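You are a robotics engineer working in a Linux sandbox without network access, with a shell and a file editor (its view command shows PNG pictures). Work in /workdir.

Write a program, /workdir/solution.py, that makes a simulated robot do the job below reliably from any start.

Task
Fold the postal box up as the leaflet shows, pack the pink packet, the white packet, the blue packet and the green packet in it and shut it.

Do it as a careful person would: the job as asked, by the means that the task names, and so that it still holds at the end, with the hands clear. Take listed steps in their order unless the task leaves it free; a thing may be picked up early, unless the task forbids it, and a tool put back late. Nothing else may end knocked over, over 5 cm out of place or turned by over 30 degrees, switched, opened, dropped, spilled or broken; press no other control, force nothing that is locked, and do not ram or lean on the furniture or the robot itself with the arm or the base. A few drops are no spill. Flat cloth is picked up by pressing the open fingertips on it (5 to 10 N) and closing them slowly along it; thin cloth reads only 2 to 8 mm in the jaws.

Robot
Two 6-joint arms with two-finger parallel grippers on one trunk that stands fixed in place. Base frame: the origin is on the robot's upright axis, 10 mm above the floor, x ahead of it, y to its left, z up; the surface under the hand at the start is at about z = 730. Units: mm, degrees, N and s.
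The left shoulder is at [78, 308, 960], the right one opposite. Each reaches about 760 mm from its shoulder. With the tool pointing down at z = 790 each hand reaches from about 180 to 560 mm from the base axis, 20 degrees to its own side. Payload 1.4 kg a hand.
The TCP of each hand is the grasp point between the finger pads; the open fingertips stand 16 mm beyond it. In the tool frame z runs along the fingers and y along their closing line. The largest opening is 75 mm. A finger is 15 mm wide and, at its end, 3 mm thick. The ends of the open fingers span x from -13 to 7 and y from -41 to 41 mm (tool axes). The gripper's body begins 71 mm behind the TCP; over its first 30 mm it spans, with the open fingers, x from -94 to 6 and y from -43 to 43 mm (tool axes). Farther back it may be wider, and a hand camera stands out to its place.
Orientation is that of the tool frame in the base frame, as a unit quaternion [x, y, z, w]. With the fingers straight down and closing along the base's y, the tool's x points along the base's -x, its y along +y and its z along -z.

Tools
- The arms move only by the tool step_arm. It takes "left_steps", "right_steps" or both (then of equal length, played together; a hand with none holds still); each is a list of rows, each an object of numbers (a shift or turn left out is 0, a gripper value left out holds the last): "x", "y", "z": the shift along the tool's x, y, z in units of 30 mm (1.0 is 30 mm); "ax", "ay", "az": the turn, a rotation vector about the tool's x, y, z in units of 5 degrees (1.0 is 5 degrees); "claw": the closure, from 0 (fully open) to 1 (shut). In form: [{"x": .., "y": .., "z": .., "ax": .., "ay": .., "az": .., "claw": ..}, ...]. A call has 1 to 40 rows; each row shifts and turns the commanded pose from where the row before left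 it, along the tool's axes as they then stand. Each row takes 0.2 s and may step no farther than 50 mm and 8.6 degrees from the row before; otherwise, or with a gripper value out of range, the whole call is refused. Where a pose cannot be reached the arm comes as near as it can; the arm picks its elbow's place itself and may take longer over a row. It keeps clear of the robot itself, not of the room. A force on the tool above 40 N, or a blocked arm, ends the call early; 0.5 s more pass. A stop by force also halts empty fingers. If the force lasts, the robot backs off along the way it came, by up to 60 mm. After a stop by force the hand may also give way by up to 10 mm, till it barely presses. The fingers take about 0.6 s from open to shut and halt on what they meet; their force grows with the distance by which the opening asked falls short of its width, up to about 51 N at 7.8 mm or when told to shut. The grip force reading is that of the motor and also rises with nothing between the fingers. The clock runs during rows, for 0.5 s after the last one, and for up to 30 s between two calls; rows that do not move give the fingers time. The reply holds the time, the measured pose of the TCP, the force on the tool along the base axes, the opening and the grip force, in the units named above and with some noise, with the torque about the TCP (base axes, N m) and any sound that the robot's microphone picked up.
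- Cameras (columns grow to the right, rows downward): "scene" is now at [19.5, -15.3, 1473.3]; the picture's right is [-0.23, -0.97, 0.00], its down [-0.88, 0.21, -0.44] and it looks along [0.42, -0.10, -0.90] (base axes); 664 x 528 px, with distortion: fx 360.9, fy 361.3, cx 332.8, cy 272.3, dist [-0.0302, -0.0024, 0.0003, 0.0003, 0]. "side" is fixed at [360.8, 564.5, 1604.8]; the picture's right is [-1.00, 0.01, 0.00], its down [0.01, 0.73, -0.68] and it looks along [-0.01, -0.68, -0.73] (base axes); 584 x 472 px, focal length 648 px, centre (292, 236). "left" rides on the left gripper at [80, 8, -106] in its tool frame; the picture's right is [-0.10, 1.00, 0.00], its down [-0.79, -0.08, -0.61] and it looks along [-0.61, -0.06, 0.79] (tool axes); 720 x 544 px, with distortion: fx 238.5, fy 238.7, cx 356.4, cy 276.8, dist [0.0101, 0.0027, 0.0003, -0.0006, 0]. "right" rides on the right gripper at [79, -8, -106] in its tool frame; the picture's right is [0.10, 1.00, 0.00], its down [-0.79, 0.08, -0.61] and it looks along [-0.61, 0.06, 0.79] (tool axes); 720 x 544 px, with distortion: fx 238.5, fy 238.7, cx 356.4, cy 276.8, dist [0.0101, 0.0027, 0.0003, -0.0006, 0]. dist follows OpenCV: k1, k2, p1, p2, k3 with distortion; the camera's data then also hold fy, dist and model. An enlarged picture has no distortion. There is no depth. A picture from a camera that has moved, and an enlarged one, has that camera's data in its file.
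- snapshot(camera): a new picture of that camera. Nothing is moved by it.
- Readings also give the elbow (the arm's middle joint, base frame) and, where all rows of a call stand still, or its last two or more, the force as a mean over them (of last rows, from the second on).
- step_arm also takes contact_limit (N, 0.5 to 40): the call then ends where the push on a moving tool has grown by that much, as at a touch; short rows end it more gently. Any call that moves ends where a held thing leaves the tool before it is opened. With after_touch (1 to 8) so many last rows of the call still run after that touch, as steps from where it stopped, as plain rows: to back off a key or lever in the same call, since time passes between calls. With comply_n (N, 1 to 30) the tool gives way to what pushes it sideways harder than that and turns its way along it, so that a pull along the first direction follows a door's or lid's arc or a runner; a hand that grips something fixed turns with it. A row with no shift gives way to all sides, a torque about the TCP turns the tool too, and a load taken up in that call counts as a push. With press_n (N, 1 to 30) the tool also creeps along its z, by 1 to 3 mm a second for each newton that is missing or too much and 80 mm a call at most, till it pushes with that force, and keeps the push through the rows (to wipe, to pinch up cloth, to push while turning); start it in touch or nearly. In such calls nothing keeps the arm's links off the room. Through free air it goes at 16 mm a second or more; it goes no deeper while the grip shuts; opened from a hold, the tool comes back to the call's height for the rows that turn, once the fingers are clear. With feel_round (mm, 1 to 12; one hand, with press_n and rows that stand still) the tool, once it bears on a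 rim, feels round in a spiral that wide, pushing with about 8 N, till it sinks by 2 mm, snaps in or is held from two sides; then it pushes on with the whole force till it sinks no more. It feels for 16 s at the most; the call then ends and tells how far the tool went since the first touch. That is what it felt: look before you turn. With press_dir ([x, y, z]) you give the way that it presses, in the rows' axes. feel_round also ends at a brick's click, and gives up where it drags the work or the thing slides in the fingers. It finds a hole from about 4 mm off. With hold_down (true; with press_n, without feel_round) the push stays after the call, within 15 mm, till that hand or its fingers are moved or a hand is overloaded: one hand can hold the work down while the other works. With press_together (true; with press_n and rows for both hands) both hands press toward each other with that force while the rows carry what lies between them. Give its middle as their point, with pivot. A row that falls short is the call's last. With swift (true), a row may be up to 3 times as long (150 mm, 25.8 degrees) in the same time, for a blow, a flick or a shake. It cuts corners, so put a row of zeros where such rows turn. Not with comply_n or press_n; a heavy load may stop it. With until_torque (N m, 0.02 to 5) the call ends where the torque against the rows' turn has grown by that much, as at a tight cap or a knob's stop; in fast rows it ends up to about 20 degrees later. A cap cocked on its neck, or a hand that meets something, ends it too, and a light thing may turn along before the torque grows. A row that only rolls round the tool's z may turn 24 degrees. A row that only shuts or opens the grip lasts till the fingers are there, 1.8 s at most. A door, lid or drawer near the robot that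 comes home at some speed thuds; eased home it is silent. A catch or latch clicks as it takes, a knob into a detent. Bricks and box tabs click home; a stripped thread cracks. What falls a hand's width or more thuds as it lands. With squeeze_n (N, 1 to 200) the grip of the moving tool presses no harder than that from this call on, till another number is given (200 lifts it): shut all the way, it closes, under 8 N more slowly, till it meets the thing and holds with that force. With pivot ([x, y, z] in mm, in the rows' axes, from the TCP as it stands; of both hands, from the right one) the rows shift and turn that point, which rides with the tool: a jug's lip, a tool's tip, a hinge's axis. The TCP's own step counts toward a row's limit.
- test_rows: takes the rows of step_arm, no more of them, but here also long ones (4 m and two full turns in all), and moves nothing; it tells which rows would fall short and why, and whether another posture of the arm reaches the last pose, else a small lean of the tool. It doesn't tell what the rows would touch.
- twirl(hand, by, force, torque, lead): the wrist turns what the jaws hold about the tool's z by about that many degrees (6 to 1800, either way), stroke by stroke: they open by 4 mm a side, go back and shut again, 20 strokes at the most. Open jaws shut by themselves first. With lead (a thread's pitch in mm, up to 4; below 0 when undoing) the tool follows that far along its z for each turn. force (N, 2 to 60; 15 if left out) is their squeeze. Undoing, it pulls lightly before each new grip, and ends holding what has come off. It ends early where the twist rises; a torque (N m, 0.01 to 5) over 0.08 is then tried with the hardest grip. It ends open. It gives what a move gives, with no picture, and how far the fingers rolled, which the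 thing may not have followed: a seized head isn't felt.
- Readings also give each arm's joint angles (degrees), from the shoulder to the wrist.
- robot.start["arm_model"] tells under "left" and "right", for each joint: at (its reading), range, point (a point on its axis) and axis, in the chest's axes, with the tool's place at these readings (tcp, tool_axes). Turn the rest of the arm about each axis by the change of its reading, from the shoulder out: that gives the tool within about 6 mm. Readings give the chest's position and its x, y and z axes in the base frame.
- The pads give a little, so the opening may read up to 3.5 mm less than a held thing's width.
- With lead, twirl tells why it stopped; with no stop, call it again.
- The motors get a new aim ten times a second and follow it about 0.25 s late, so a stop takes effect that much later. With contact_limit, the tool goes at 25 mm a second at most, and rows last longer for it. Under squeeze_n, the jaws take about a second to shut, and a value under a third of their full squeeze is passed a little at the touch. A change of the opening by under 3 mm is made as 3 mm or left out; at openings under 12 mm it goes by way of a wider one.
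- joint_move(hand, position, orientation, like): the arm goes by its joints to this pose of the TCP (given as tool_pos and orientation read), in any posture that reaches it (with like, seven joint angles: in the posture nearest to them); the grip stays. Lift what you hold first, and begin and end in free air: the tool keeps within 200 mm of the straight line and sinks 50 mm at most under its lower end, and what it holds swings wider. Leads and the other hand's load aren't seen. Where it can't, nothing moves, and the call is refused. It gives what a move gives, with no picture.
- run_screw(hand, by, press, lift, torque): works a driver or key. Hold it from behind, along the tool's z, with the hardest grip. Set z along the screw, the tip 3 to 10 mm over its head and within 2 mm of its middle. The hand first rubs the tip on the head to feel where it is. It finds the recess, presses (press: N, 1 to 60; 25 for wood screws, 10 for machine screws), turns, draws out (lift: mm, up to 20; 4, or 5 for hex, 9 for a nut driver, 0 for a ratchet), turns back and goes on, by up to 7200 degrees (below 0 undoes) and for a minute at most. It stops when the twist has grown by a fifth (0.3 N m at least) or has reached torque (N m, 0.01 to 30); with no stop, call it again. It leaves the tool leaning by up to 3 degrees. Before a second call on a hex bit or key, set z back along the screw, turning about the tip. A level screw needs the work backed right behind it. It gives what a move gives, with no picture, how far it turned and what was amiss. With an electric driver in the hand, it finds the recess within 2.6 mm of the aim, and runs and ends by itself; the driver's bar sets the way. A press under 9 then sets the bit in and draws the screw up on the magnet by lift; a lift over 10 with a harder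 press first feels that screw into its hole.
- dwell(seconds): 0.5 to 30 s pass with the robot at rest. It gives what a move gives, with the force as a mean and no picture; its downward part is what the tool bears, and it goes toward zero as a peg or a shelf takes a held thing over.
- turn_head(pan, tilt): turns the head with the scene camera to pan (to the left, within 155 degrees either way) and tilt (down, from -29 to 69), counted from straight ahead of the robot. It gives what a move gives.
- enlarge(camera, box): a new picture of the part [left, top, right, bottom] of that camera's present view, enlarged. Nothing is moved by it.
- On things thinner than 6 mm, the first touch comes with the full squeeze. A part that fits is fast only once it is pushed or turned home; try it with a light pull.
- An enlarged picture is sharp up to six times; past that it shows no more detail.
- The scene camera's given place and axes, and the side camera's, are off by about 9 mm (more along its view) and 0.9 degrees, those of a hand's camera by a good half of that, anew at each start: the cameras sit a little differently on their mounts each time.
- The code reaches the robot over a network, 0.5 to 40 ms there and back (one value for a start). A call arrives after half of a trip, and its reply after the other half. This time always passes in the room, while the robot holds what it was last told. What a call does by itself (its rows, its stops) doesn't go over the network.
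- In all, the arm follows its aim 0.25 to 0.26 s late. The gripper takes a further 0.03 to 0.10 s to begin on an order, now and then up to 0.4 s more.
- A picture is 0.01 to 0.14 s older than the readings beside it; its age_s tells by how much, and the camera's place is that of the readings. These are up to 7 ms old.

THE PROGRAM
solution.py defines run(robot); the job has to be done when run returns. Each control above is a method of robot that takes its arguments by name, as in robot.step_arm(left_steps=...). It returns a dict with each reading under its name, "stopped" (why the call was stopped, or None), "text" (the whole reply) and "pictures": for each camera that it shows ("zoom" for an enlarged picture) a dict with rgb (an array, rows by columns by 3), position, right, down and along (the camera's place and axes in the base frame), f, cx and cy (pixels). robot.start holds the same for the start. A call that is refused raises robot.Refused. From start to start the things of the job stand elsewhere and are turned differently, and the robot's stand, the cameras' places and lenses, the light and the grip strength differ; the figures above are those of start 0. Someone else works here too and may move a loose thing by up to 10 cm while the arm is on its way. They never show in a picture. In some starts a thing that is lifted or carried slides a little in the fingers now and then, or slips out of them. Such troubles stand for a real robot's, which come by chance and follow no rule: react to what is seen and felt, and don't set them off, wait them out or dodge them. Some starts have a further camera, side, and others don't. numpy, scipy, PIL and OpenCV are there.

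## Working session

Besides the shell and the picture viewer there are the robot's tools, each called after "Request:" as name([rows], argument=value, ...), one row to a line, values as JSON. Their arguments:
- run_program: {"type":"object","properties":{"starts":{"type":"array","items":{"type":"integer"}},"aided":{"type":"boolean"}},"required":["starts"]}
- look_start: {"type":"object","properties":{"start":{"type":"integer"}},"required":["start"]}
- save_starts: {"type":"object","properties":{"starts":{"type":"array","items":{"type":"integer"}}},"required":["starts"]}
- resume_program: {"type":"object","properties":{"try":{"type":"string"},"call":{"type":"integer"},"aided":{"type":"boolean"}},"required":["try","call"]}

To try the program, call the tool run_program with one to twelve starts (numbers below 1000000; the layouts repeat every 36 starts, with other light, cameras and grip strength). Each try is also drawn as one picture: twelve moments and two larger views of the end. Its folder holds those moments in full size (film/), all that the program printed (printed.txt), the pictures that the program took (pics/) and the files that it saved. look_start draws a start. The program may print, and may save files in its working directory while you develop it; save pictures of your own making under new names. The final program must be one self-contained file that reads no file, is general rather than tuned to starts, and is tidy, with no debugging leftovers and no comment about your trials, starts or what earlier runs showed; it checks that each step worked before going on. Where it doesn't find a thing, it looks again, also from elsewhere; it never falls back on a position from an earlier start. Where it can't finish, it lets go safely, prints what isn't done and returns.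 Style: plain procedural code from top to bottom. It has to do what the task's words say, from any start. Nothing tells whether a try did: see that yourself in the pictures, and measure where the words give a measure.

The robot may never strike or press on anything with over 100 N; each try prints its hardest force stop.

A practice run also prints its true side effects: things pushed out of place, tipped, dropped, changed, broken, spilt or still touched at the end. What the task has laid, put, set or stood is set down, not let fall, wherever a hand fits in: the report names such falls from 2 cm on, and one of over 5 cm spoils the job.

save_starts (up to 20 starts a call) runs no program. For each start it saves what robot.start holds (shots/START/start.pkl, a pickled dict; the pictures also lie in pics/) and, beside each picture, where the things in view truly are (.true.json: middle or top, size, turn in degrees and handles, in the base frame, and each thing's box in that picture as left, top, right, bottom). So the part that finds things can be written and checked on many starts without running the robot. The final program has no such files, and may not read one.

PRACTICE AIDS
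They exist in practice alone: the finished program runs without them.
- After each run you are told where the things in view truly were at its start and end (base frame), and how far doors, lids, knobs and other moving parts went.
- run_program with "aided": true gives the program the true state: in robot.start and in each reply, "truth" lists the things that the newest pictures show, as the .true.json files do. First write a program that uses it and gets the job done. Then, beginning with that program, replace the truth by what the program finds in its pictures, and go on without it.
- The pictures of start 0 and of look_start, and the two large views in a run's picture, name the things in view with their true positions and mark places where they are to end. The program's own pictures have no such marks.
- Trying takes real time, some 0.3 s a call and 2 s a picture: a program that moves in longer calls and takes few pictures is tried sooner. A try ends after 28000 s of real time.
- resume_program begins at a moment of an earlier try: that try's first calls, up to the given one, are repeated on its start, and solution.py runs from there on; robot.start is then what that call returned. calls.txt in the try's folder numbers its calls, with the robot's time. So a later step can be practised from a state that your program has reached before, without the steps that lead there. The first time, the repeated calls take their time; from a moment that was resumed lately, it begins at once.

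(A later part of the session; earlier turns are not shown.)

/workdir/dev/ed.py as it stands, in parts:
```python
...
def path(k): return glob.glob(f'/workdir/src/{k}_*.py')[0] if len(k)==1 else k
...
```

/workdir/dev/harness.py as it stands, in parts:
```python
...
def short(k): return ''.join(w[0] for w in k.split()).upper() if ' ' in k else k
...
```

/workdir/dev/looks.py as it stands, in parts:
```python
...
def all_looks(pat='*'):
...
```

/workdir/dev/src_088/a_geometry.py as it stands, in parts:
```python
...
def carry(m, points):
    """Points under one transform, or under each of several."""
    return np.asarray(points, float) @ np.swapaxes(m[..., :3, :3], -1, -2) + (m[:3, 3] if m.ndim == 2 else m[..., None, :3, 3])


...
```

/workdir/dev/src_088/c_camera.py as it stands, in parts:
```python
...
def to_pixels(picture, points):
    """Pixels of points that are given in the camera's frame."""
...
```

```bash
cd /workdir; cat src/i_pack.py src/j_arrange.py src/k_job.py; cat dev/harness.py
```

```text
# ---------------------------------------------------------------- the packets

def is_packed(name):
    return (np.abs((inv(S["box"]) @ S["packets"][name])[:2, 3]) < (85, 100)).all()


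def from_packets(points, but):
    """How far points lie from the nearest packet other than the one named."""
    balls = np.insert(np.reshape(points, (-1, 3)) * (1, 1, 0), 3, 0, 1)
    blocks = work_blocks()
    gaps = [block_gaps(balls, *blocks[name]) for name in S["packets"] if name != but]
    return np.min([np.full(len(balls), 999), *gaps], 0).reshape(np.shape(points)[:-1])


def free_slots(name):
    """Places in the box for a packet, clear of the others and of where the wings and the flap will go."""
    for places in (grid((-46, 24), (-44, 44), [90]), grid((-55, -38, 15, 32), (-52, -35, 35, 52), [90]),
                   grid((-40, -10, 20), (-60, -30, 0, 30, 60), (0, 90))):
        slots = flat_pose(*places.T)
        gaps = from_packets(carry(S["box"] @ slots, grid(np.linspace(-36, 36, 5), (-23, 0, 23), [0])), name).min(1)
        if gaps.max() > 5:
            break
    return slots[gaps >= min(gaps.max(), 5)]


def carry_moves(name, goals):
    """Take a packet by its long sides and set it down at one of the goals (box frame)."""
    start = inv(S["box"]) @ S["packets"][name]
    width = PACKETS[name][1]
    moves = []
    for heading, lean, roll, skew in product((0, 180), (-42, -28, -14, 0, 15, 28), (0, -14, 14), (0, -18, 18)):
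        grip = shift(0, 0, 4 + abs(roll) * 0.55) @ turn(0, roll) @ pointing(heading, lean) @ shift(lean / 8, 0, 0)
        grip[2, 3] -= lean / 8 * np.sin(np.radians(lean))
        take = start @ turn(2, skew) @ grip
        for hand, goal, flip in product(SIDE, goals, (0, 180)):
            put = goal @ turn(2, flip) @ grip
            tips = shift(np.outer((55, 0, 85, 85, 0, 0, 70), (0, 0, 1))) @ np.array([take] * 3 + [put] * 4)
            moves.append(make_move(hand, tips, (75, 75, width, width, width, width + 14, width + 14), ("table", "floor", name),
                                   abs(lean + 5) / 4 + abs(roll) + abs(skew) * 0.8, goal=goal, name=name))
    return moves


def lies_there(move):
    """Go to the move's first pose, and tell by the hand's camera whether the packet still lies where it did."""
    hand, name = move["hand"], move["name"]
    park(OTHER[hand])
    begin_move(move)
    picture = S["robot"].snapshot(camera=hand)["pictures"][hand]
    pose, agreement = search_packet(picture, hand_camera(hand, S["q"][hand]), colour_maps(picture), name, S["packets"][name])
    off = flat_numbers(inv(S["packets"][name]) @ pose)
    log("there", name, off, agreement * 100)
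    return agreement > 0.3 and norm(off[:2]) < 12 and abs(np.sin(np.radians(off[2]))) < 0.35


def carry_packet(move):
    """Where the grip fails or the packet slips out, the hand comes away empty and the next look tells the rest."""
    hand, name = move["hand"], move["name"]

    def holding():
        return abs(S["width"][hand] - PACKETS[name][1]) < 12

    if not lies_there(move):
        return
    go_through(move, 1, 1, 8)
    set_jaws(hand, 0, squeeze_n=6)
    log("grip", name, hand, move["score"], S["width"][hand])
    if holding() and go_through(move, 2, 2, 10, jaws=0, carrying=True) and holding():
        del S["packets"][name]
        if find_way(hand, move["path"][3], 28) is None:
            slide(hand, S["box"] @ move["tips"][1], 8)
        else:
            travel(hand, move["path"][3], 28)
            if holding():
                go_through(move, 4, 4, 6, jaws=0, carrying=True)
        S["packets"][name] = S["box"] @ move["goal"]
    log("put", name, S["width"][hand], here(hand), move["tips"][4][:3, 3])
    set_jaws(hand, max(move["widths"][5], S["width"][hand] + 8))
    slide(hand, shift(0, 0, max(78 - tip_pose(hand)[2, 3], 5)) @ tip_pose(hand))


def draw_moves(name):
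    """Press the shut fingertips on a packet and draw it toward an arm."""
    top = S["packets"][name][:3, 3] + (0, 0, PACKETS[name][2])
    rim = outline_at(S["box"])[0] * (1, 1, 0)
    edges = carry(LIES, FINGER_EDGES)
    lowest = edges[np.arange(len(LIES)), edges[..., 2].argmin(1)]
    lies = (shift(-lowest) @ LIES)[norm(lowest, axis=1) < 10]
    moves = []
    for hand, swerve, far in product(SIDE, range(-75, 76, 25), (140, 100, 50)):
        out = (top - foot(hand)[:3, 3]) * (1, 1, 0)
        way = top - np.outer(np.linspace(0, far, 5), carry(turn(2, swerve), unit(out)))
        gaps = np.min([read_map("clear", way), read_map("table", way), from_packets(way, name),
                       cdist(way * (1, 1, 0), rim).min(1)], 0)
        if norm(out) > 350 and gaps.min() >= min(gaps[0] - 4, 42):
            places = shift(way[[0, 0, 0, 0, 1, 2, 3, 4, 4, 4]] + np.outer([45, 10, *[0] * 7, 45], (0, 0, 1)) - 6 * unit(out))
            gain = min(far * np.cos(np.radians(swerve)), max(norm(out) - 540, 0)) / 3 + min(gaps[-1], 75) / 2
            moves += [make_move(hand, inv(S["box"]) @ places @ lie, 0, ("table", name), 20 * (1 + lie[2, 2]) + 50 - gain,
                                np.outer([0] * 3 + [1] * 5 + [0] * 2, (0, 0, -4)), name=name)
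                      for lie in lies[joint_room(tip_joints(hand, places[2] @ lies)) > 2][:60]]
    return moves


def draw_packet(move):
    log("draw", move["name"], move["score"], flat_numbers(S["box"] @ move["tips"][2]), flat_numbers(S["box"] @ move["tips"][-1]))
    if lies_there(move):
        go_through(move, 1, 1, 10)
        go_through(move, 2, 9, 4)
# ---------------------------------------------------------------- making room

# Both arms reach round a box that stands about here, midway between them and across the way they face.
HANDY = np.array([430.0, 10.0, 78.0])


def outline_at(boxes):
    """Points along the edges of the box's panels, for each of those box poses."""
    return carry(np.reshape(boxes, (-1, 4, 4)), (pose_stack(EYE, S["folds"])[EDGE_PANEL] @ EDGES)[::5, :3, 3])


def standing_room(boxes):
    """Millimetres that the box has to spare at each pose: from other things, the robot and the table's edge."""
    points = outline_at(boxes)
    from_trunk = np.where(points[..., 2] > 25, points[..., 0] - 175, np.abs(points[..., :2]).max(-1) - 95)
    gaps = np.minimum(read_map("clear", points) - 18, from_trunk)
    return np.minimum(gaps.min(1), read_map("table", carry(boxes, [(0, 0, 0), (-70, 0, 0)])).min(1) - 65)


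def way_to(goal):
    return np.array([S["box"]] + between(S["box"], goal, 25, 5))


def swept_to(goal):
    """Balls for the room that the box takes on its way to goal."""
    way = way_to(goal)
    inner = carry(way, grid((-200, -130, -60, 0, 60), (-60, 0, 60), [0]))
    return np.insert(np.concatenate([outline_at(way), inner], 1), 3, np.c_[[14] * (len(way) - 1) + [24]], 2).reshape(-1, 4)


def packets_in_way(balls):
    blocks = work_blocks()
    return [name for name in S["packets"] if not is_packed(name) and block_gaps(balls, *blocks[name]).min() < 0]


def free_spots(name, balls):
    """Spots on the table for a packet that are clear of the balls, and what each costs either hand."""
    spots = MAP[(S["table"] > 50) & (S["clear"] > 58) & (MAP[..., 0] > 230)]
    spots = spots[from_packets(spots, name) > 62]
    handy = np.interp(cdist(spots, swept_to(flat_pose(*HANDY))[::3, :3]).min(1), (50, 170), (25, 0))
    costs = np.array([handy + np.interp(norm(spots[:, :2] - foot(hand)[:2, 3], axis=1), (200, 300, 560, 660, 680), (40, 0, 0, 25, 99))
                      for hand in SIDE])
    spots, costs = spots[costs.min(0) < 90], costs[:, costs.min(0) < 90]
    free = ball_gaps(np.insert(spots, 3, 45, 1), balls[balls[:, 2] - balls[:, 3] < 45]) > 0
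    return spots[free], costs[:, free]


def aside_move(name, balls):
    """The best way to put a packet down clear of the balls."""
    spots, all_costs = free_spots(name, balls)
    moves = []
    for hand, costs in zip(SIDE, all_costs):
        for _ in range(4):
            if (costs < 90).any():
                i = costs.argmin()
                x, y = spots[i, :2] - foot(hand)[:2, 3]
                place = inv(S["box"]) @ flat_pose(*spots[i, :2], np.degrees(np.arctan2(y, x)))
                moves += [{**move, "cost": move["cost"] + costs[i]} for move in of_hand(hand, carry_moves(name, [place]))]
                costs[norm(spots - spots[i], axis=1) < 60] = np.inf
    return choose(moves)


def shift_box(pose):
    """Note that the box, with what is packed in it, now stands at pose."""
    S["packets"] = {name: pose @ inv(S["box"]) @ own if is_packed(name) else own for name, own in S["packets"].items()}
    S["box"] = pose


def rate_place(plan, goal, needed):
    """How well plan() would do with the box at goal, and the room that has to be cleared of packets for it."""
    here, packets, swept = S["box"], S["packets"], swept_to(goal)
    best = -99, swept
    for gone in (set(packets), set(packets_in_way(swept))):
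        S["packets"] = {name: pose for name, pose in packets.items() if name not in gone or name == needed or is_packed(name)}
        shift_box(goal)
        move = plan()
        S["box"], S["packets"] = here, packets
        if not move:
            break
        balls = np.vstack([swept, move["balls"].reshape(-1, 4) + (0, 0, 0, 12)])
        blocking = gone & set(packets_in_way(balls)) - {needed}
        if needed not in packets_in_way(swept) and all(len(free_spots(name, balls)[0]) > 40 * len(blocking) - 35 for name in blocking):
            best = max(best, (min(move["score"], 50) - 7 * len(blocking), balls), key=lambda option: option[0])
        if blocking == set(packets_in_way(swept)):
            break
    return best


def standing_walls():
    return [name for name in ("left side", "right side", "front") if S["folds"][name] > 52]


def best_place(plan, needed):
    """The rating of the box pose at which plan() does best, that pose, and the room to clear for it.
    Poses are tried far apart at first, and then round the best so far."""
    places = HANDY + grid(np.arange(-120, 161, 20), np.arange(-220, 161, 20), np.arange(-48, 25, 6))
    places = np.vstack([flat_numbers(S["box"]), places[(standing_room(flat_pose(*places.T)) > 0) & bool(standing_walls())]])
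    boxes, scaled = flat_pose(*places.T), places * (1, 0.6, 3)
    corners = read_map("table", carry(boxes, grid((-90, 90), (-105, 105), [0]))).min(1)
    costs = 0.15 * np.maximum(10 - corners, 0) + 0.04 * norm(scaled - HANDY * (1, 0.6, 3), axis=1)
    crowding = sum(cdist(carry(boxes, [(40, 0, 0)])[:, 0], [pose[:3, 3]])[:, 0] < 190 for pose in S["packets"].values())
    ratings, rooms, untried = {}, {}, np.full(len(places), 200.0)
    while len(ratings) < 70 and untried.max() > 0 and max(ratings.values(), default=0) < 42 - len(ratings) / 4:
        best = max(ratings, key=ratings.get, default=0)
        near_best = len(ratings) % 20 > 11 and ratings[best] > -50
        pull = 3 * costs + 12 * crowding + near_best * norm(scaled - scaled[best], axis=1) * 0.9
        i = np.where(untried > 0, untried - pull, -np.inf).argmax() if ratings else 0
        room = standing_room(way_to(boxes[i]))
        untried[i] = 0
        if room.min() >= min(room[0], 0):
            untried = np.minimum(untried, norm(scaled - scaled[i], axis=1))
            rating, rooms[i] = rate_place(plan, boxes[i], needed)
            ratings[i] = rating - costs[i] - 4 * (i > 0)
    best = max(ratings, key=ratings.get)
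    log("place", places[best], ratings[best], len(ratings), "overhang", -corners[best])
    return ratings[best] + costs[0], boxes[best], rooms[best]


def clear_room(balls, needed):
    for _ in range(10):
        look_at_packets()
        move = next(filter(None, (aside_move(name, balls) for name in packets_in_way(balls) if name != needed)), None)
        if not move:
            break
        log("aside", move["name"], flat_numbers(S["packets"][move["name"]]), move["hand"], flat_numbers(S["box"] @ move["goal"]), round(move["score"]))
        carry_packet(move)


def move_box(goal):
    """Tow the box to goal by one of its standing walls, if need be in stages."""
    for _ in range(4):
        way = inv(S["box"]) @ way_to(goal)
        if norm(flat_numbers(way[-1]) * (1, 1, 3)) < 12:
            break
        move = next(filter(None, (choose(tow_moves(standing_walls(), way[1:int(share * len(way)) + 2])) for share in (1, 0.6, 0.3))), None)
        log("tow", flat_numbers(S["box"]), move and (move["hand"], flat_numbers(S["box"] @ move["boxes"][-1]), round(move["score"])), packets_in_way(swept_to(goal)))
        if move:
            tow(move)
            look(move["name"])


def arrange(plan, fair=25, needed=None):
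    """The move that plan() chooses. Where it finds none that rates fair, the box is first given a better place,
    and packets other than the one needed are set aside."""
    move = plan()
    for _ in range(3):
        if move and move["score"] > fair:
            break
        rating, goal, room = best_place(plan, needed)
        if rating < (move["score"] - 6 if move else -50):
            break
        clear_room(room, needed)
        move_box(goal)
        move, fair = plan(), min(fair, rating - 10)
    if not move:
        raise GiveUp("the arms find no room for the next step")
    return move
# ---------------------------------------------------------------- the job, step by step

LOCKED = {"front": 90, "top": 78, "inner": 102, "left side": 89, "right side": 89, "left front ear": 90, "right front ear": 90}


def springs_back_to(bent):
    """About where a crease comes to rest after it was bent that far."""
    return max(0.6 * (bent - 13), 0)


def survey(robot):
    wake(robot)
    find_blank()
    if robot.start.get("truth") is not None: S["T"] = S["box"] @ inv(gather([])[1])
    look_at_packets()
    map_table(find_leaflet(), scene_picture())
    for hand in SIDE:
        calibrate(hand)


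def fold_up(name, least, wanted):
    """With one hand, lift a panel off the table and over-bend it until it stays at about the wanted angle."""
    misses = 0
    while (now := S["folds"][name]) < least:
        if now < 29:
            moves = lift_moves(name, (-2, -1.2, -2.8)[misses % 3])
            lift(arrange(lambda: choose(moves)))
            S["folds"][name] = 0.75 * now + 18
        else:
            moves = nip_moves(name, min(wanted / 0.6 + 18 + 6 * misses, 150 if "side" in name else 175))
            nip(move := arrange(lambda: choose(moves)))
            S["folds"][name] = max(springs_back_to(move["folds"][name].max() - 6), now)
        look(name)
        misses += S["folds"][name] < now + 5
        if misses > 8:
            raise GiveUp(f"the {name} does not stay up")


def fold_ear(name):
    for end in (148, 152, 156, 160, 160):
        if S["folds"][name] > 69:
            return
        angles = np.linspace(S["folds"][name], end, 10)
        up = np.sign(crease_frame(name)[2, 0])
        moves = push_moves(name, {name: angles}, crease_moment(name, angles) / 36, [(2 * up, 36), (10 * up, 36)], (0, 0.5))
        holds = floor_holds(grid((-170, -50, 50, 120), (-40, 40)), 12)
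< truncated lines 311-320 >
...f S["folds"][name] < 76:
            tow(arrange(lambda: choose(tow_moves([name], [EYE])), 10))
            look(name)


def fold_sides():
    """The side that is easier to reach comes first; the box can then be towed by it."""
    ratings = {name: (choose(lift_moves(name)) or {"score": -99})["score"] for name in ("right side", "left side")}
    for name in sorted(ratings, key=ratings.get, reverse=True):
        fold_up(name, 78, 85)


def fold_front():
    holds = floor_holds(grid((-55, -25), (-40, 0, 40)), 18)
    for _ in range(S.get("tries", 10)):
        square_sides()
        front, top, inner = (S["folds"][name] for name in ("front", "top", "inner"))
        if front < 30 and top + inner < 55:
            fold_up("inner", 12 - 2 * front - top, 18)
            moves = raise_moves()
            push(arrange(lambda: choose(moves, holds), 10))
            S["folds"].update(front=56, top=max(top, 4), inner=max(inner, 24))
        elif top + inner < 55:
            moves = crease_moves()
            lead_panel(arrange(lambda: choose(moves, holds), 15))
            S["folds"].update(front=48, top=55, inner=15)
        else:
            moves = roll_moves()
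            locked = roll_front(arrange(lambda: choose(moves, holds), 15))
            S["folds"].update(LOCKED if locked else {"front": 51, "top": 52, "inner": 40})
        look("front", "top", "inner")
        if S["folds"]["front"] > 82:
            return
    raise GiveUp("the front wall's tabs do not lock")


def fold_lid_parts():
    """The wings and the flap are creased while the lid still lies flat, where it can be pressed on."""
    fold_up("flap", 50, 58)
    for name in ("right wing", "left wing"):
        fold_up(name, 86, 95)


def fold_back():
    holds = floor_holds(grid((0, 20, 45), (-30, 0, 30)), 14, {"back": 90, "lid": 18})
    for _ in range(6):
        for name in ("left back ear", "right back ear"):
            fold_ear(name)
        if S["folds"]["back"] > 20:
            return
        if S["folds"]["back"] < 9:
            moves = hoist_moves(42)
            lead_panel(arrange(lambda: choose(moves, holds), 15))
            S["folds"]["back"] = 13
        else:
            moves = back_moves()
            push(arrange(lambda: choose(moves, holds), 0))
            S["folds"]["back"] = 27
        look("back", "lid")
    raise GiveUp("the back wall does not come up")


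def pack(name):
    """A packet that no hand can take where it lies is drawn nearer first."""
    for _ in range(10):
        look_at_packets()
        if is_packed(name):
            return
        try:
            carry_packet(arrange(lambda: choose(carry_moves(name, free_slots(name))), 5, name))
        except GiveUp:
            draw_packet(arrange(lambda: choose(draw_moves(name)), 5, name))
    raise GiveUp(f"the {name} packet is not in the box")


def shut_lid():
    for _ in range(S.get("tries", 4)):
        swings = swing_moves(), stop_holds(1, {"back": 90, "lid": 62})
        tucks = tuck_moves(), stop_holds(-1, {"back": 90, "lid": 70})
        shut(arrange(lambda: plan_shutting(swings, tucks), 5))
        look("back", "lid", "flap")
        if S["folds"]["back"] + S["folds"]["lid"] > 174:
            return
    raise GiveUp("the lid does not stay shut")


def let_go():
    """Open the hands, and take them up and away."""
    for hand in SIDE:
        try:
            set_jaws(hand, min(S["width"][hand] + 20, 75))
            if tip_pose(hand)[2, 3] < 120:
                slide(hand, shift(0, 0, 60) @ tip_pose(hand), 8)
            park(hand)
        except (GiveUp, S["robot"].Refused) as trouble:
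            print(f"The {hand} arm stays where it is: {trouble}")


def list_steps():
    return [("fold the sides up", fold_sides),
            *[(f"fold the {name} in", partial(fold_ear, name)) for name in ("left front ear", "right front ear", "left back ear", "right back ear")],
            ("roll the front wall over the ears", fold_front),
            ("fold the lid's flap and wings", fold_lid_parts),
            ("fold the back wall up", fold_back),
            *[(f"pack the {name} packet", partial(pack, name)) for name in PACKETS],
            ("shut the lid", shut_lid)]


def run(robot):
    steps = list_steps()
    try:
        survey(robot)
        while steps:
            steps[0][1]()
            del steps[0]
        print("The box is folded, packed and shut.")
    except (GiveUp, robot.Refused) as trouble:
        let_go()
        print(f"Stopped because {trouble}. Not done: " + ", ".join(words for words, _ in steps) + ".")
# dev harness: loads src/*.py into one namespace, logs calls, checkpoints state
import glob,pickle,os,sys,time,copy
import numpy as np
np.set_printoptions(precision=1,suppress=True,linewidth=200)
for _f in sorted(glob.glob('/workdir/src/[a-z]_*.py')): exec(compile(open(_f).read(),_f,'exec'))
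_out=[None]
def log(*a):
    a=[round(float(x),1) if isinstance(x,(float,np.floating)) else x for x in a]
    if _out[0]: print(f"[{S['robot'].n}]",*a,file=_out[0],flush=True)
    else: print(*a)
class Log:
    def __init__(s,robot,n=0):
        s.r=robot;s.start=robot.start;s.Refused=robot.Refused;s.n=n;s.truth=robot.start.get('truth');s.folds={};s.box=None
        s.f=open('log.pkl','wb');pickle.dump((n,'start',{},robot.start),s.f)
    def __getattr__(s,n):
        def f(**k):
            s.n+=1
            r=getattr(s.r,n)(**k);pickle.dump((s.n,n,k,r),s.f);s.f.flush();s.truth=r.get('truth')
            s.folds.update(truefolds(s.truth or []));s.box=truebox(s.truth or []) or s.box
            for l in r['text'].split('\n'):
                if 'sound' in l or 'click' in l or 'heard' in l or 'short' in l: log('TEXT',l)
            return r
        return f
def readlog(p):
    out=[]
    with open(rundir(p)+'/log.pkl','rb') as f:
        while True:
            try: out.append(pickle.load(f))
            except EOFError: return out
def rundir(p):
    r,s=p if isinstance(p,tuple) else (p,'*')
    return glob.glob(f'/workdir/runs/{int(r):03d}_start{s}')[0]
def checkpoint(name):
    pickle.dump((S['robot'].n,{k:v for k,v in S.items() if k!='robot'}),open(f'ck_{name}.pkl','wb'));log('CHECKPOINT',name)
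def load(run,name):
    n,st=pickle.load(open(f'{rundir(run)}/ck_{name}.pkl','rb'));S.update(st);S['trace']=0;S.setdefault('unsure',set());S.setdefault('pictures',pickle.load(open('/workdir/shots/25/start.pkl','rb'))['pictures']);return n
def begin(robot,run=None,name=None):
    _out[0]=open('o.txt','w')
    n=load(run,name) if run else 0
    S['robot']=Log(robot,n)
    return S['robot']
NAMES={'front wall':'front','wall top':'top','inner wall':'inner','back wall':'back','lid flap':'flap','left lid wing':'left wing','right lid wing':'right wing'}
def truefolds(things):
    return {NAMES.get(t['name'][11:],t['name'][11:]):t['now'] for t in things if 'now' in t and t['name'].startswith('postal box')}
def truebox(things):
    t=[t for t in things if t['name']=='postal box']
    return (t[0]['centre'],t[0]['yaw']-90,t[0]['tilt']) if t else None
def zoom(at,half=110):
    pic=S['scene_picture'];x,y=to_pixels(pic,carry(inv(S['scene']),at)).astype(int).tolist()
    return S['robot'].enlarge(camera='scene',box=[x-half,y-int(half*.79),x+half,y+int(half*.79)])
def tell(msg='',cam=None):
    r=S['robot'].snapshot(camera=cam) if cam else zoom(carry(S['box'],[-30,0,40]),130)
    log(msg,truebox(r['truth']),sf(truefolds(r['truth'])))
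    return r
DOWN=turn(1,180)
def ori(heading,lean,side=0,roll=0):
    # box frame; fingers lean toward heading by lean; roll 0: camera side faces heading
    return turn(2,heading)@turn(1,-lean)@turn(0,side)@turn(0,180)@turn(2,roll)
def at(p,R): return S['box']@shift(np.array(p,float))@R
def here(h): return (inv(S['box'])@tip_pose(h))[:3,3]
def jm(h,q):
    if np.shape(q)==(4,4): q=tip_joints(h,q)
    assert joint_room(q)>-8,q
    a=S['want'][h];n=int(np.abs(q-a).max()/6)+1
    follow(h,np.linspace(a,q,n+1)[1:])
def st(h,m=''): log(m,h,'tip',here(h),'want',(inv(S['box'])@tip_pose(h,S['want'][h]))[:3,3],'dq',S['q'][h]-S['want'][h],'F',S['box'][:3,:3].T@S['reply'][h+'_ft_force'],S['width'][h],S['reply'][h+'_finger_force'])
PARK=np.array([-45,10,80,80,90,0.])
def bf(*f): return S['box'][:3,:3]@f
def sync(r):
    c,yaw,_=truebox(r['truth']);S['box']=flat_pose(c[0],c[1],yaw)
def truth_state(things):
    S.setdefault('folds',{n:0. for n in CREASES});S.setdefault('packets',{});S.setdefault('obstacles',[])
    S['folds'].update(truefolds(things))
    if truebox(things): c,yaw,_=truebox(things);S['box']=flat_pose(c[0],c[1],yaw)
    for t in things:
        if t['name']=='packet':
            n=min(PACKETS,key=lambda n:norm(np.sort(PACKETS[n])-np.sort(t['size'])));S['packets'][n]=flat_pose(*t['centre'][:2],t['yaw'])
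def true_leaflet(t):
    F=flat_pose(*t['centre'][:2],t['yaw'])
    if F[:2,1]@F[:2,3]<0: F=F@turn(2,180)
    return [(F@shift(0,-96,0)@turn(0,60)@shift(0,152,-60),(210,152,60))]
def see(msg=''):
    r=tell(msg);truth_state(r['truth'])
def sidez(half=120,at=(0,0,40)):
    x,y=to_pixels(S['side_picture'],carry(inv(S['side'])@S['box'],at)).astype(int).tolist()
    return S['robot'].enlarge(camera='side',box=[max(x-half,0),max(0,y-int(half*.8)),min(x+half,583),min(471,y+int(half*.8))])
def felt(h):
    q=S['q'][h];J=np.array([force_lead(h,q[None],f)[0] for f in np.eye(3)]).T
    w=1/np.array([.3,.8,.7,.5,.5,.5])
    return S['box'][:3,:3].T@np.linalg.lstsq(J*w[:,None],(aimed_joints(h)-q)*w,rcond=None)[0]
def trace(move,i):
    if S.get('trace'):
        h=move['hand'];t=S['robot'].truth or [];f=truefolds(t);b=truebox(t)
        R=lambda v:' '.join(f'{x:.0f}' for x in v)
        log(i,' '.join(f"{short(k)} {v[i]:.0f}/{f.get(k,np.nan):.0f}" for k,v in move['folds'].items()),' '.join(f'{short(k)} {f.get(k,np.nan):.0f}' for k in S.get('watch',())),'| err',R(here(h)-move['tips'][i][:3,3]),'| F',R(felt(h)),'w',R([S['width'][h],S['reply'][h+'_finger_force']]),'| box',R(flat_numbers(inv(S['box'])@S['T']@flat_pose(*b[0][:2],b[1]))) if b else '',b and b[2])
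def short(k): return ''.join(w[0] for w in k.split()).upper() if ' ' in k else k
def sf(f): return ' '.join(f'{short(k)} {f[k]:.0f}' for k in CREASES if abs(f.get(k,0))>.6)
def seeall(msg=''):
    for p,h in (((100,0,30),70),((-100,0,30),70),((-115,0,10),25),((-250,0,30),70)):
        try: truth_state(sidez(h,p)['truth'])
        except Exception as e: pass
    log(msg,flat_numbers(S['box']),sf(S['folds']))
def spantrace(move,roll,width):
    if S.get('trace'):
        h=move['hand'];t=S['robot'].truth or [];f=truefolds(t);b=truebox(t)
        R=lambda v:' '.join(f'{x:.0f}' for x in v)
        T=inv(S['box']@move['bearing'])@tip_pose(h)@inv(move['lie'])@shift(0,-S['width'][h]/2,0)
        log(' '.join(f"{short(k)} {f.get(k,np.nan):.0f}" for k in list(move['folds'])+list(S.get('watch',()))),'| roll',R([roll,unmotion(T)[3]]),'at',R(T[:3,3]),'| F',R(move['bearing'][:3,:3].T@felt(h)),'w',R([width,S['width'][h],S['reply'][h+'_finger_force']]),'| box',R(flat_numbers(inv(S['box'])@S['T']@flat_pose(*b[0][:2],b[1]))) if b else '')
def why(moves,holds=None):
    from collections import Counter
    for h in SIDE:
        ms=within_reach(h,moves,240);ok=with_room(ms);c=Counter()
        for m in ms[:60]:
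            balls=robot_balls(h,m['path'],m['widths']);near=balls[...,4:,:];out=[]
            g={k:block_gaps(near,*b) for k,b in work_blocks(S['box']@m.get('boxes',EYE),m.get('folds')).items()};g['table']=near[...,2]-near[...,3]
            for k,x in g.items():
                out.append((1.5*x[:,:BODY-4].min()-3,k+' body'))
                if k not in m['touch']: out.append((3*x[:,BODY-4:].min()-3,k+' finger'))
            for k,b in zip(('plate','mast','leaflet'),trunk_blocks()+S['obstacles']): out.append((block_gaps(near,*b).min()-8,k))
            if min(out)[0]<12: c[min(out)[1]]+=1
        log('why',h,'reach',len(ms),'top',ms and round(ms[0]['score']),'room',len(ok),'best',ok and round(max(m['score']+m['spare'] for m in ok)),dict(c),'holds',holds and len(with_room(within_reach(OTHER[h],holds,300))))
def dry(s,name='end'): S.update(pickle.load(open(f'/tmp/dry/{s}/ck_{name}.pkl','rb'))[1])
def seeback():
    # back fold from the lid's true middle
    for p in ((-230,0,50),(-130,0,130)):
        t=sidez(40,p)['truth'];truth_state(t)
        for x in t:
            if x['name']=='postal box lid':
                c=carry(inv(S['box']),np.array(x['centre'])-(0,0,S['table_z']));a=np.arange(-5,110,.5)
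                P=(crease_frame('lid',{'back':a})@(0,86.5,0,1))[:,:3];S['folds']['back']=a[norm(P-c,axis=1).argmin()];log('back',S['folds']['back'],'lid',S['folds']['lid']);return
def history(run,*names):
    last=None
    for n,c,k,r in readlog(run):
        f=truefolds(r.get('truth') or []);v=tuple(round(f[x]) if x in f else None for x in names)
        if v!=last and any(x is not None for x in v): print(n,c[:4],''.join(x[0] for x in k if x.endswith('_steps')),*['-' if x is None else x for x in v],end=' | ');last=v
    print()
def rejoin(robot,run,name,call):
    # resume at a moment without a checkpoint
    robot=begin(robot,run,name);robot.n=call
    if robot.start['truth']:
        take_readings(robot.start);S['want']=dict(S['q']);S['aim']={h:read_tcp(robot.start,h) for h in SIDE};S['unsure']=set(SIDE)
    seeall();park(*SIDE);return robot
def towto(*p):
    tow(choose(tow_moves(['front','left side','right side'],between(EYE,inv(S['box'])@flat_pose(*p),40,10))));park(*SIDE);see()

def gather(names):
    box=S['robot'].box
    return dict(S['robot'].folds),box and S.get('T',EYE)@flat_pose(*box[0][:2],box[1])
def true_look(picture,moved,more):
    if S['robot'].start.get('truth') is None: S['tl']=({},None,moved);return
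    got,box=gather(moved);S['tl']=(got,box,moved)
    with open('looks.pkl','ab') as f: pickle.dump(dict(n=S['robot'].n,picture=picture,more=more,moved=moved,scene=S['scene'],box=S['box'],folds=dict(S['folds']),packets=dict(S['packets']),true=got,truebox=box),f)
    if S.get('cheat',1): S['folds'].update({k:v for k,v in got.items() if k in moved or abs(v-S['folds'][k])>3})
def after_look(agreement,share):
    got,box,moved=S.pop('tl')
    pickle.dump((S['robot'].n,{k:v for k,v in S.items() if k!='robot'}),open(f'ck_{S["robot"].n}.pkl','wb'))
    log('look',flat_numbers(S['box']).round(),'err',box is not None and flat_numbers(inv(box)@S['box']),f'{agreement:.2f} {share:.2f}',' '.join(f"{short(k)} {S['folds'][k]:.0f}/{got.get(k,np.nan):.0f}" for k in CREASES if k in moved or abs(got.get(k,np.nan)-S['folds'][k])>4))

def job(robot,run=None,name=None,first=0,last=99):
    # steps: 0 sides, 1-4 ears, 5 front, 6 parts, 7 back, 8-11 pack, 12 lid
    robot=begin(robot,run,name);t=time.time()
    try:
        if not run: survey(robot);checkpoint('cal')
        for i,(w,f) in enumerate(list_steps()):
            if first<=i<=last: f();checkpoint(f's{i}');log('DONE',i,w,round(time.time()-t))
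    except (GiveUp,robot.Refused) as e: log('GIVEUP',e);checkpoint('end')
```

```bash
cd /workdir; sed -n 38,58p src/k_job.py; cat dev/looks.py; ls runs/*/looks.pkl | xargs ls -la | awk '{print $5,$9}'; tail -1 runs/090_start62/calls.txt; ls /tmp/dry
```

```text
def fold_ear(name):
    for end in (148, 152, 156, 160, 160):
        if S["folds"][name] > 69:
            return
        angles = np.linspace(S["folds"][name], end, 10)
        up = np.sign(crease_frame(name)[2, 0])
        moves = push_moves(name, {name: angles}, crease_moment(name, angles) / 36, [(2 * up, 36), (10 * up, 36)], (0, 0.5))
        holds = floor_holds(grid((-170, -50, 50, 120), (-40, 40)), 12)
        push(arrange(lambda: choose(moves, holds)))
        S["folds"][name] = springs_back_to(end - 5)
        look(name, PANELS[name][0])
    raise GiveUp(f"the {name} does not stay in")


def square_sides():
    """A side that leans out holds its ears too high. A grip from above stands it up again."""
    for name in ("left side", "right side"):
        if S["folds"][name] < 76:
            tow(arrange(lambda: choose(tow_moves([name], [EYE])), 10))
            look(name)
import glob,pickle
def all_looks(pat='*'):
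    out=[]
    for p in sorted(glob.glob(f'/workdir/runs/{pat}/looks.pkl')):
        with open(p,'rb') as f:
            while True:
                try: d=pickle.load(f)
                except Exception: break
                d['run']=p.split('/')[-2];out.append(d)
    return out
28240458 runs/066_start25/looks.pkl
14646412 runs/067_start25/looks.pkl
30339185 runs/068_start25/looks.pkl
3138516 runs/069_start25/looks.pkl
4184657 runs/070_start25/looks.pkl
10461525 runs/071_start25/looks.pkl
10461525 runs/072_start25/looks.pkl
4184569 runs/073_start25/looks.pkl
4184754 runs/074_start25/looks.pkl
3138560 runs/075_start25/looks.pkl
1046186 runs/076_start25/looks.pkl
1046186 runs/077_start25/looks.pkl
1046186 runs/078_start25/looks.pkl
1046186 runs/079_start25/looks.pkl
4184674 runs/082_start25/looks.pkl
19877762 runs/083_start25/looks.pkl
1046207 runs/084_start25/looks.pkl
1046207 runs/085_start25/looks.pkl
2092290 runs/086_start25/looks.pkl
1046145 runs/087_start25/looks.pkl
1046145 runs/088_start25/looks.pkl
3405920 runs/089_start25/looks.pkl
180512885 runs/090_start37/looks.pkl
197542101 runs/090_start62/looks.pkl
1385 2498.9 s step_arm
0
1
11
2
20
24
26
3
4
5
6
ck_back.pkl
ck_backed.pkl
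ck_cal.pkl
ck_ears.pkl
ck_front.pkl
ck_hoisted.pkl
ck_hooked.pkl
ck_inner.pkl
ck_nipped.pkl
ck_packed.pkl
ck_parts.pkl
ck_pinched.pkl
ck_pressed.pkl
ck_raised.pkl
ck_shut.pkl
ck_sides.pkl
ck_squared.pkl
ck_swung.pkl
ck_towed.pkl
ck_tucked.pkl
ck_up.pkl
ck_wings.pkl
log.pkl
o.txt
```

```bash
cd /workdir; cat > /tmp/v1.py <<'E'
exec(open('/workdir/dev/harness.py').read())
sys.path.insert(0,'/workdir/dev')
from looks import all_looks
L=all_looks('090*')
for i,d in enumerate(L): print(i,d['run'][-2:],d['n'],' '.join(f"{short(k)} {d['folds'][k]:.0f}/{d['true'].get(k,np.nan):.0f}" for k in d['moved']),end=' | ')
def row(d):
    ims=[d['picture']['rgb']]+[p['rgb'] for p,_ in d['more']]
    return np.hstack([cv2.resize(i,(620,480)) for i in ims])
print(L[0]['picture']['rgb'].shape,L[0]['more'][0][0]['rgb'].shape)
cv2.imwrite('/tmp/a.png',np.vstack([row(L[i]) for i in (22,100)])[...,::-1])
E
python3 /tmp/v1.py
```

```text
0 37 102 RS 18/18 | 1 37 122 RS 32/33 | 2 37 144 RS 61/58 | 3 37 166 RS 76/74 | 4 37 188 RS 79/76 | 5 37 210 RS 79/78 | 6 37 228 LS 18/0 | 7 37 250 LS 18/17 | 8 37 270 LS 31/31 | 9 37 292 LS 61/55 | 10 37 314 LS 73/71 | 11 37 336 LS 79/75 | 12 37 358 LS 79/78 | 13 37 380 LS 79/78 | 14 37 416 RS 80/78 | 15 37 443 LFE 78/76 LS 78/69 | 16 37 468 RFE 78/76 RS 78/69 | 17 37 480 RS 80/78 | 18 37 506 LBE 78/79 LS 69/67 | 19 37 531 RBE 78/78 RS 78/68 | 20 37 542 LS 79/79 | 21 37 553 RS 80/79 | 22 37 565 RS 80/79 | 23 37 585 inner 18/14 | 24 37 613 front 56/48 top 4/1 inner 24/20 | 25 37 625 RS 80/79 | 26 37 636 LS 80/79 | 27 37 687 RS 80/79 | 28 37 715 front 48/49 top 55/45 inner 15/17 | 29 37 727 RS 80/79 | 30 37 738 LS 80/79 | 31 37 770 front 51/51 top 52/45 inner 40/25 | 32 37 801 front 51/52 top 52/45 inner 40/26 | 33 37 832 front 51/52 top 52/45 inner 40/26 | 34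 37 941 front 51/90 top 52/75 inner 40/104 | 35 37 961 flap 18/18 | 36 37 981 flap 31/33 | 37 37 1003 flap 57/52 | 38 37 1023 RW 18/19 | 39 37 1035 RS 88/90 | 40 37 1055 RW 32/35 | 41 37 1077 RW 78/67 | 42 37 1099 RW 94/87 | 43 37 1121 LW 18/19 | 44 37 1141 LW 32/32 | 45 37 1165 LW 76/67 | 46 37 1187 LW 94/91 | 47 37 1215 back 13/6 lid 0/10 | 48 37 1240 back 13/7 lid 10/11 | 49 37 1265 back 13/8 lid 11/12 | 50 37 1290 back 13/8 lid 12/13 | 51 37 1315 back 13/8 lid 13/12 | 52 37 1340 back 13/9 lid 12/13 | 53 62 107 RS 18/0 | 54 62 127 RS 18/4 | 55 62 147 RS 21/3 | 56 62 166 RS 20/6 | 57 62 186 RS 22/20 | 58 62 206 RS 33/35 | 59 62 228 RS 61/58 | 60 62 250 RS 77/73 | 61 62 274 RS 79/75 | 62 62 296 RS 79/77 | 63 62 318 RS 79/78 | 64 62 330 RS 80/78 | 65 62 348 LS 18/0 | 66 62 366 LS 18/0 | 67 62 384 LS 18/0 | 68 62 404 LS 18/14 | 69 62 424 LS 29/28 | 70 62 442 LS 39/45 | 71 62 464 LS 64/62 | 72 62 486 LS 79/75 | 73 62 508 LS 79/77 | 74 62 530 LS 79/77 | 75 62 552 LS 79/78 | 76 62 574 LS 79/78 | 77 62 601 LFE 78/76 LS 78/68 | 78 62 613 LS 80/79 | 79 62 639 RFE 78/76 RS 78/69 | 80 62 664 LBE 78/80 LS 79/74 | 81 62 676 LS 80/79 | 82 62 702 RBE 78/83 RS 69/75 | 83 62 713 RS 80/79 | 84 62 725 LS 80/79 | 85 62 745 inner 18/16 | 86 62 773 front 56/48 top 4/1 inner 24/19 | 87 62 784 LS 80/79 | 88 62 795 RS 80/79 | 89 62 823 front 48/33 top 55/52 inner 15/17 | 90 62 856 front 51/46 top 52/52 inner 40/33 | 91 62 912 front 90/90 top 78/79 inner 102/100 | 92 62 924 front 90/90 | 93 62 944 flap 18/18 | 94 62 964 flap 31/35 | 95 62 986 flap 57/57 | 96 62 997 RS 89/91 | 97 62 1017 RW 18/18 | 98 62 1037 RW 31/34 | 99 62 1059 RW 77/72 | 100 62 1081 RW 94/91 | 101 62 1092 RS 91/91 | 102 62 1110 LW 18/0 | 103 62 1130 LW 18/15 | 104 62 1150 LW 29/26 | 105 62 1168 LW 37/38 | 106 62 1190 LW 81/74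 | 107 62 1212 LW 94/90 | 108 62 1223 RS 91/91 | 109 62 1251 back 13/9 lid 0/6 | 110 62 1276 back 27/25 lid 6/7 | (524, 664, 3) (546, 720, 3)
```

View /tmp/a.png

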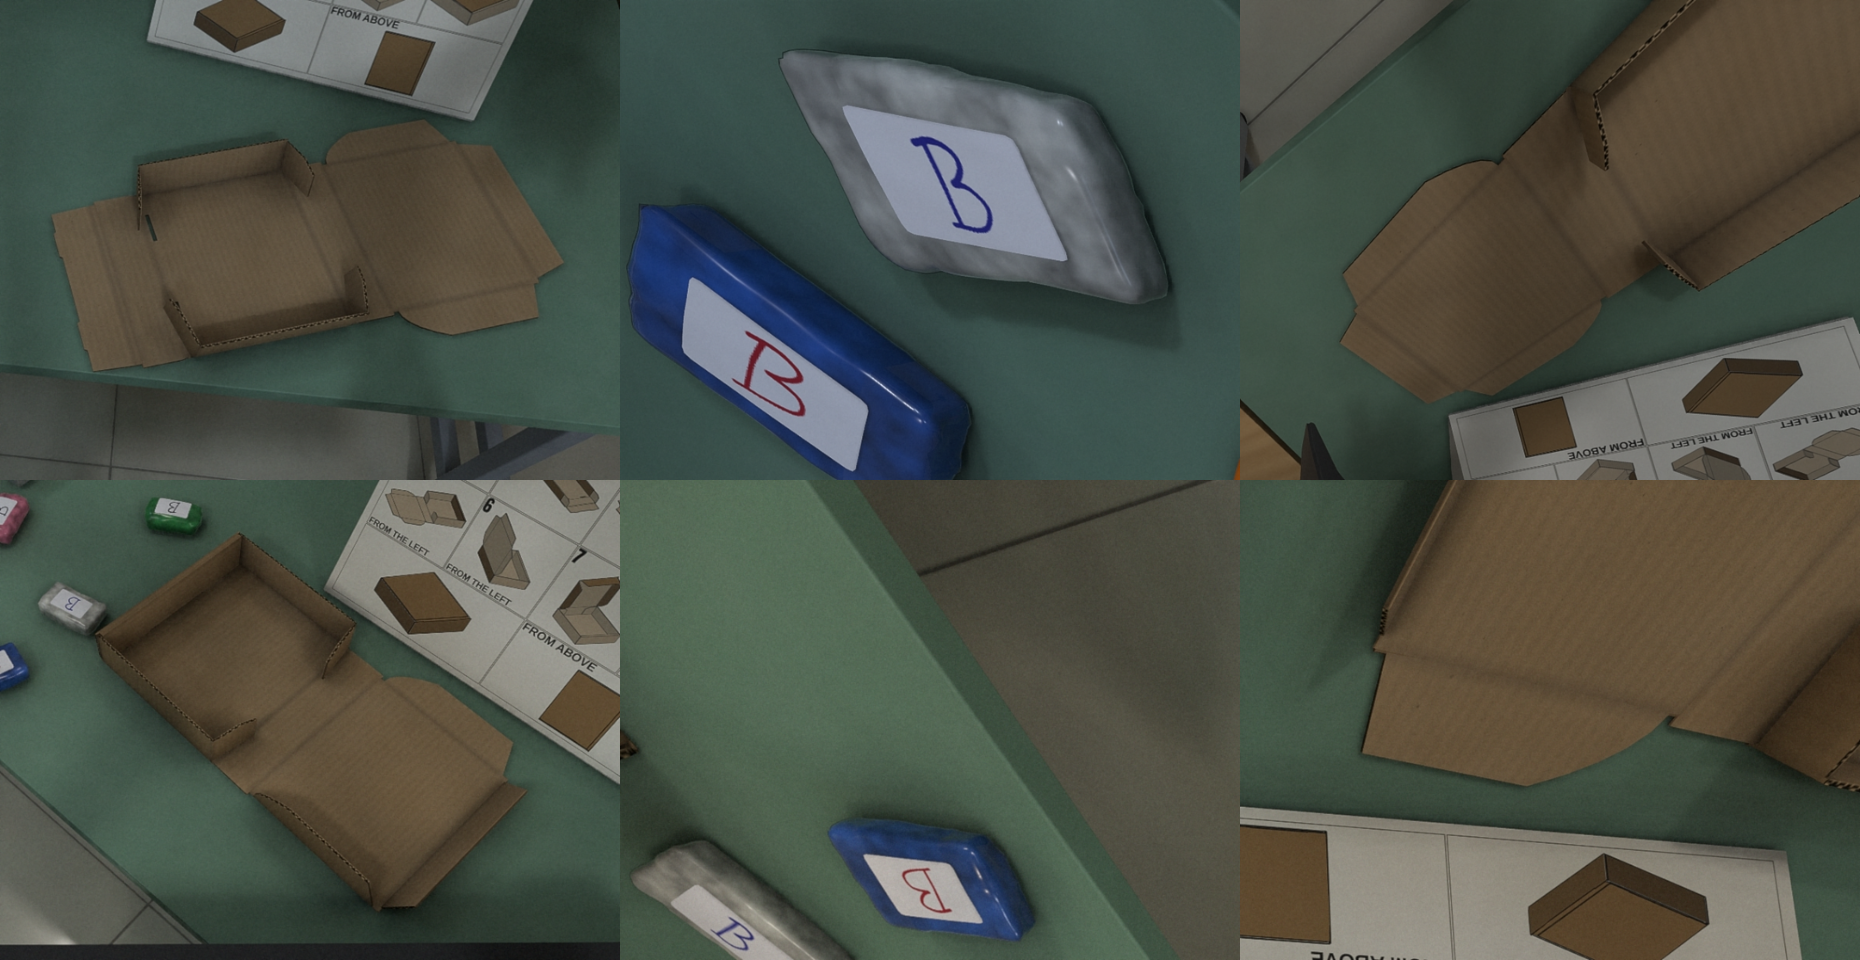

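```bash
cd /workdir; cat > /tmp/v2.py <<'E'
exec(open('/workdir/dev/harness.py').read())
sys.path.insert(0,'/workdir/dev')
from looks import all_looks
L=all_looks('090*')
def crop(d,at=(20,0,20),h=150):
    x,y=to_pixels(d['picture'],carry(inv(d['scene'])@d['box'],at)).astype(int)
    im=np.pad(d['picture']['rgb'],((200,200),(200,200),(0,0)))[y+200-h:y+200+h,x+200-h-10:x+200+h+10]
    return np.clip(cv2.resize(im,None,fx=2,fy=2,interpolation=cv2.INTER_CUBIC)*1.8,0,255).astype(np.uint8)
cv2.imwrite('/tmp/a.png',np.vstack([np.hstack([crop(L[i]) for i in r]) for r in ((9,28,34),(58,86,90))])[...,::-1])
E
python3 /tmp/v2.py
```

```text
(no output)
```

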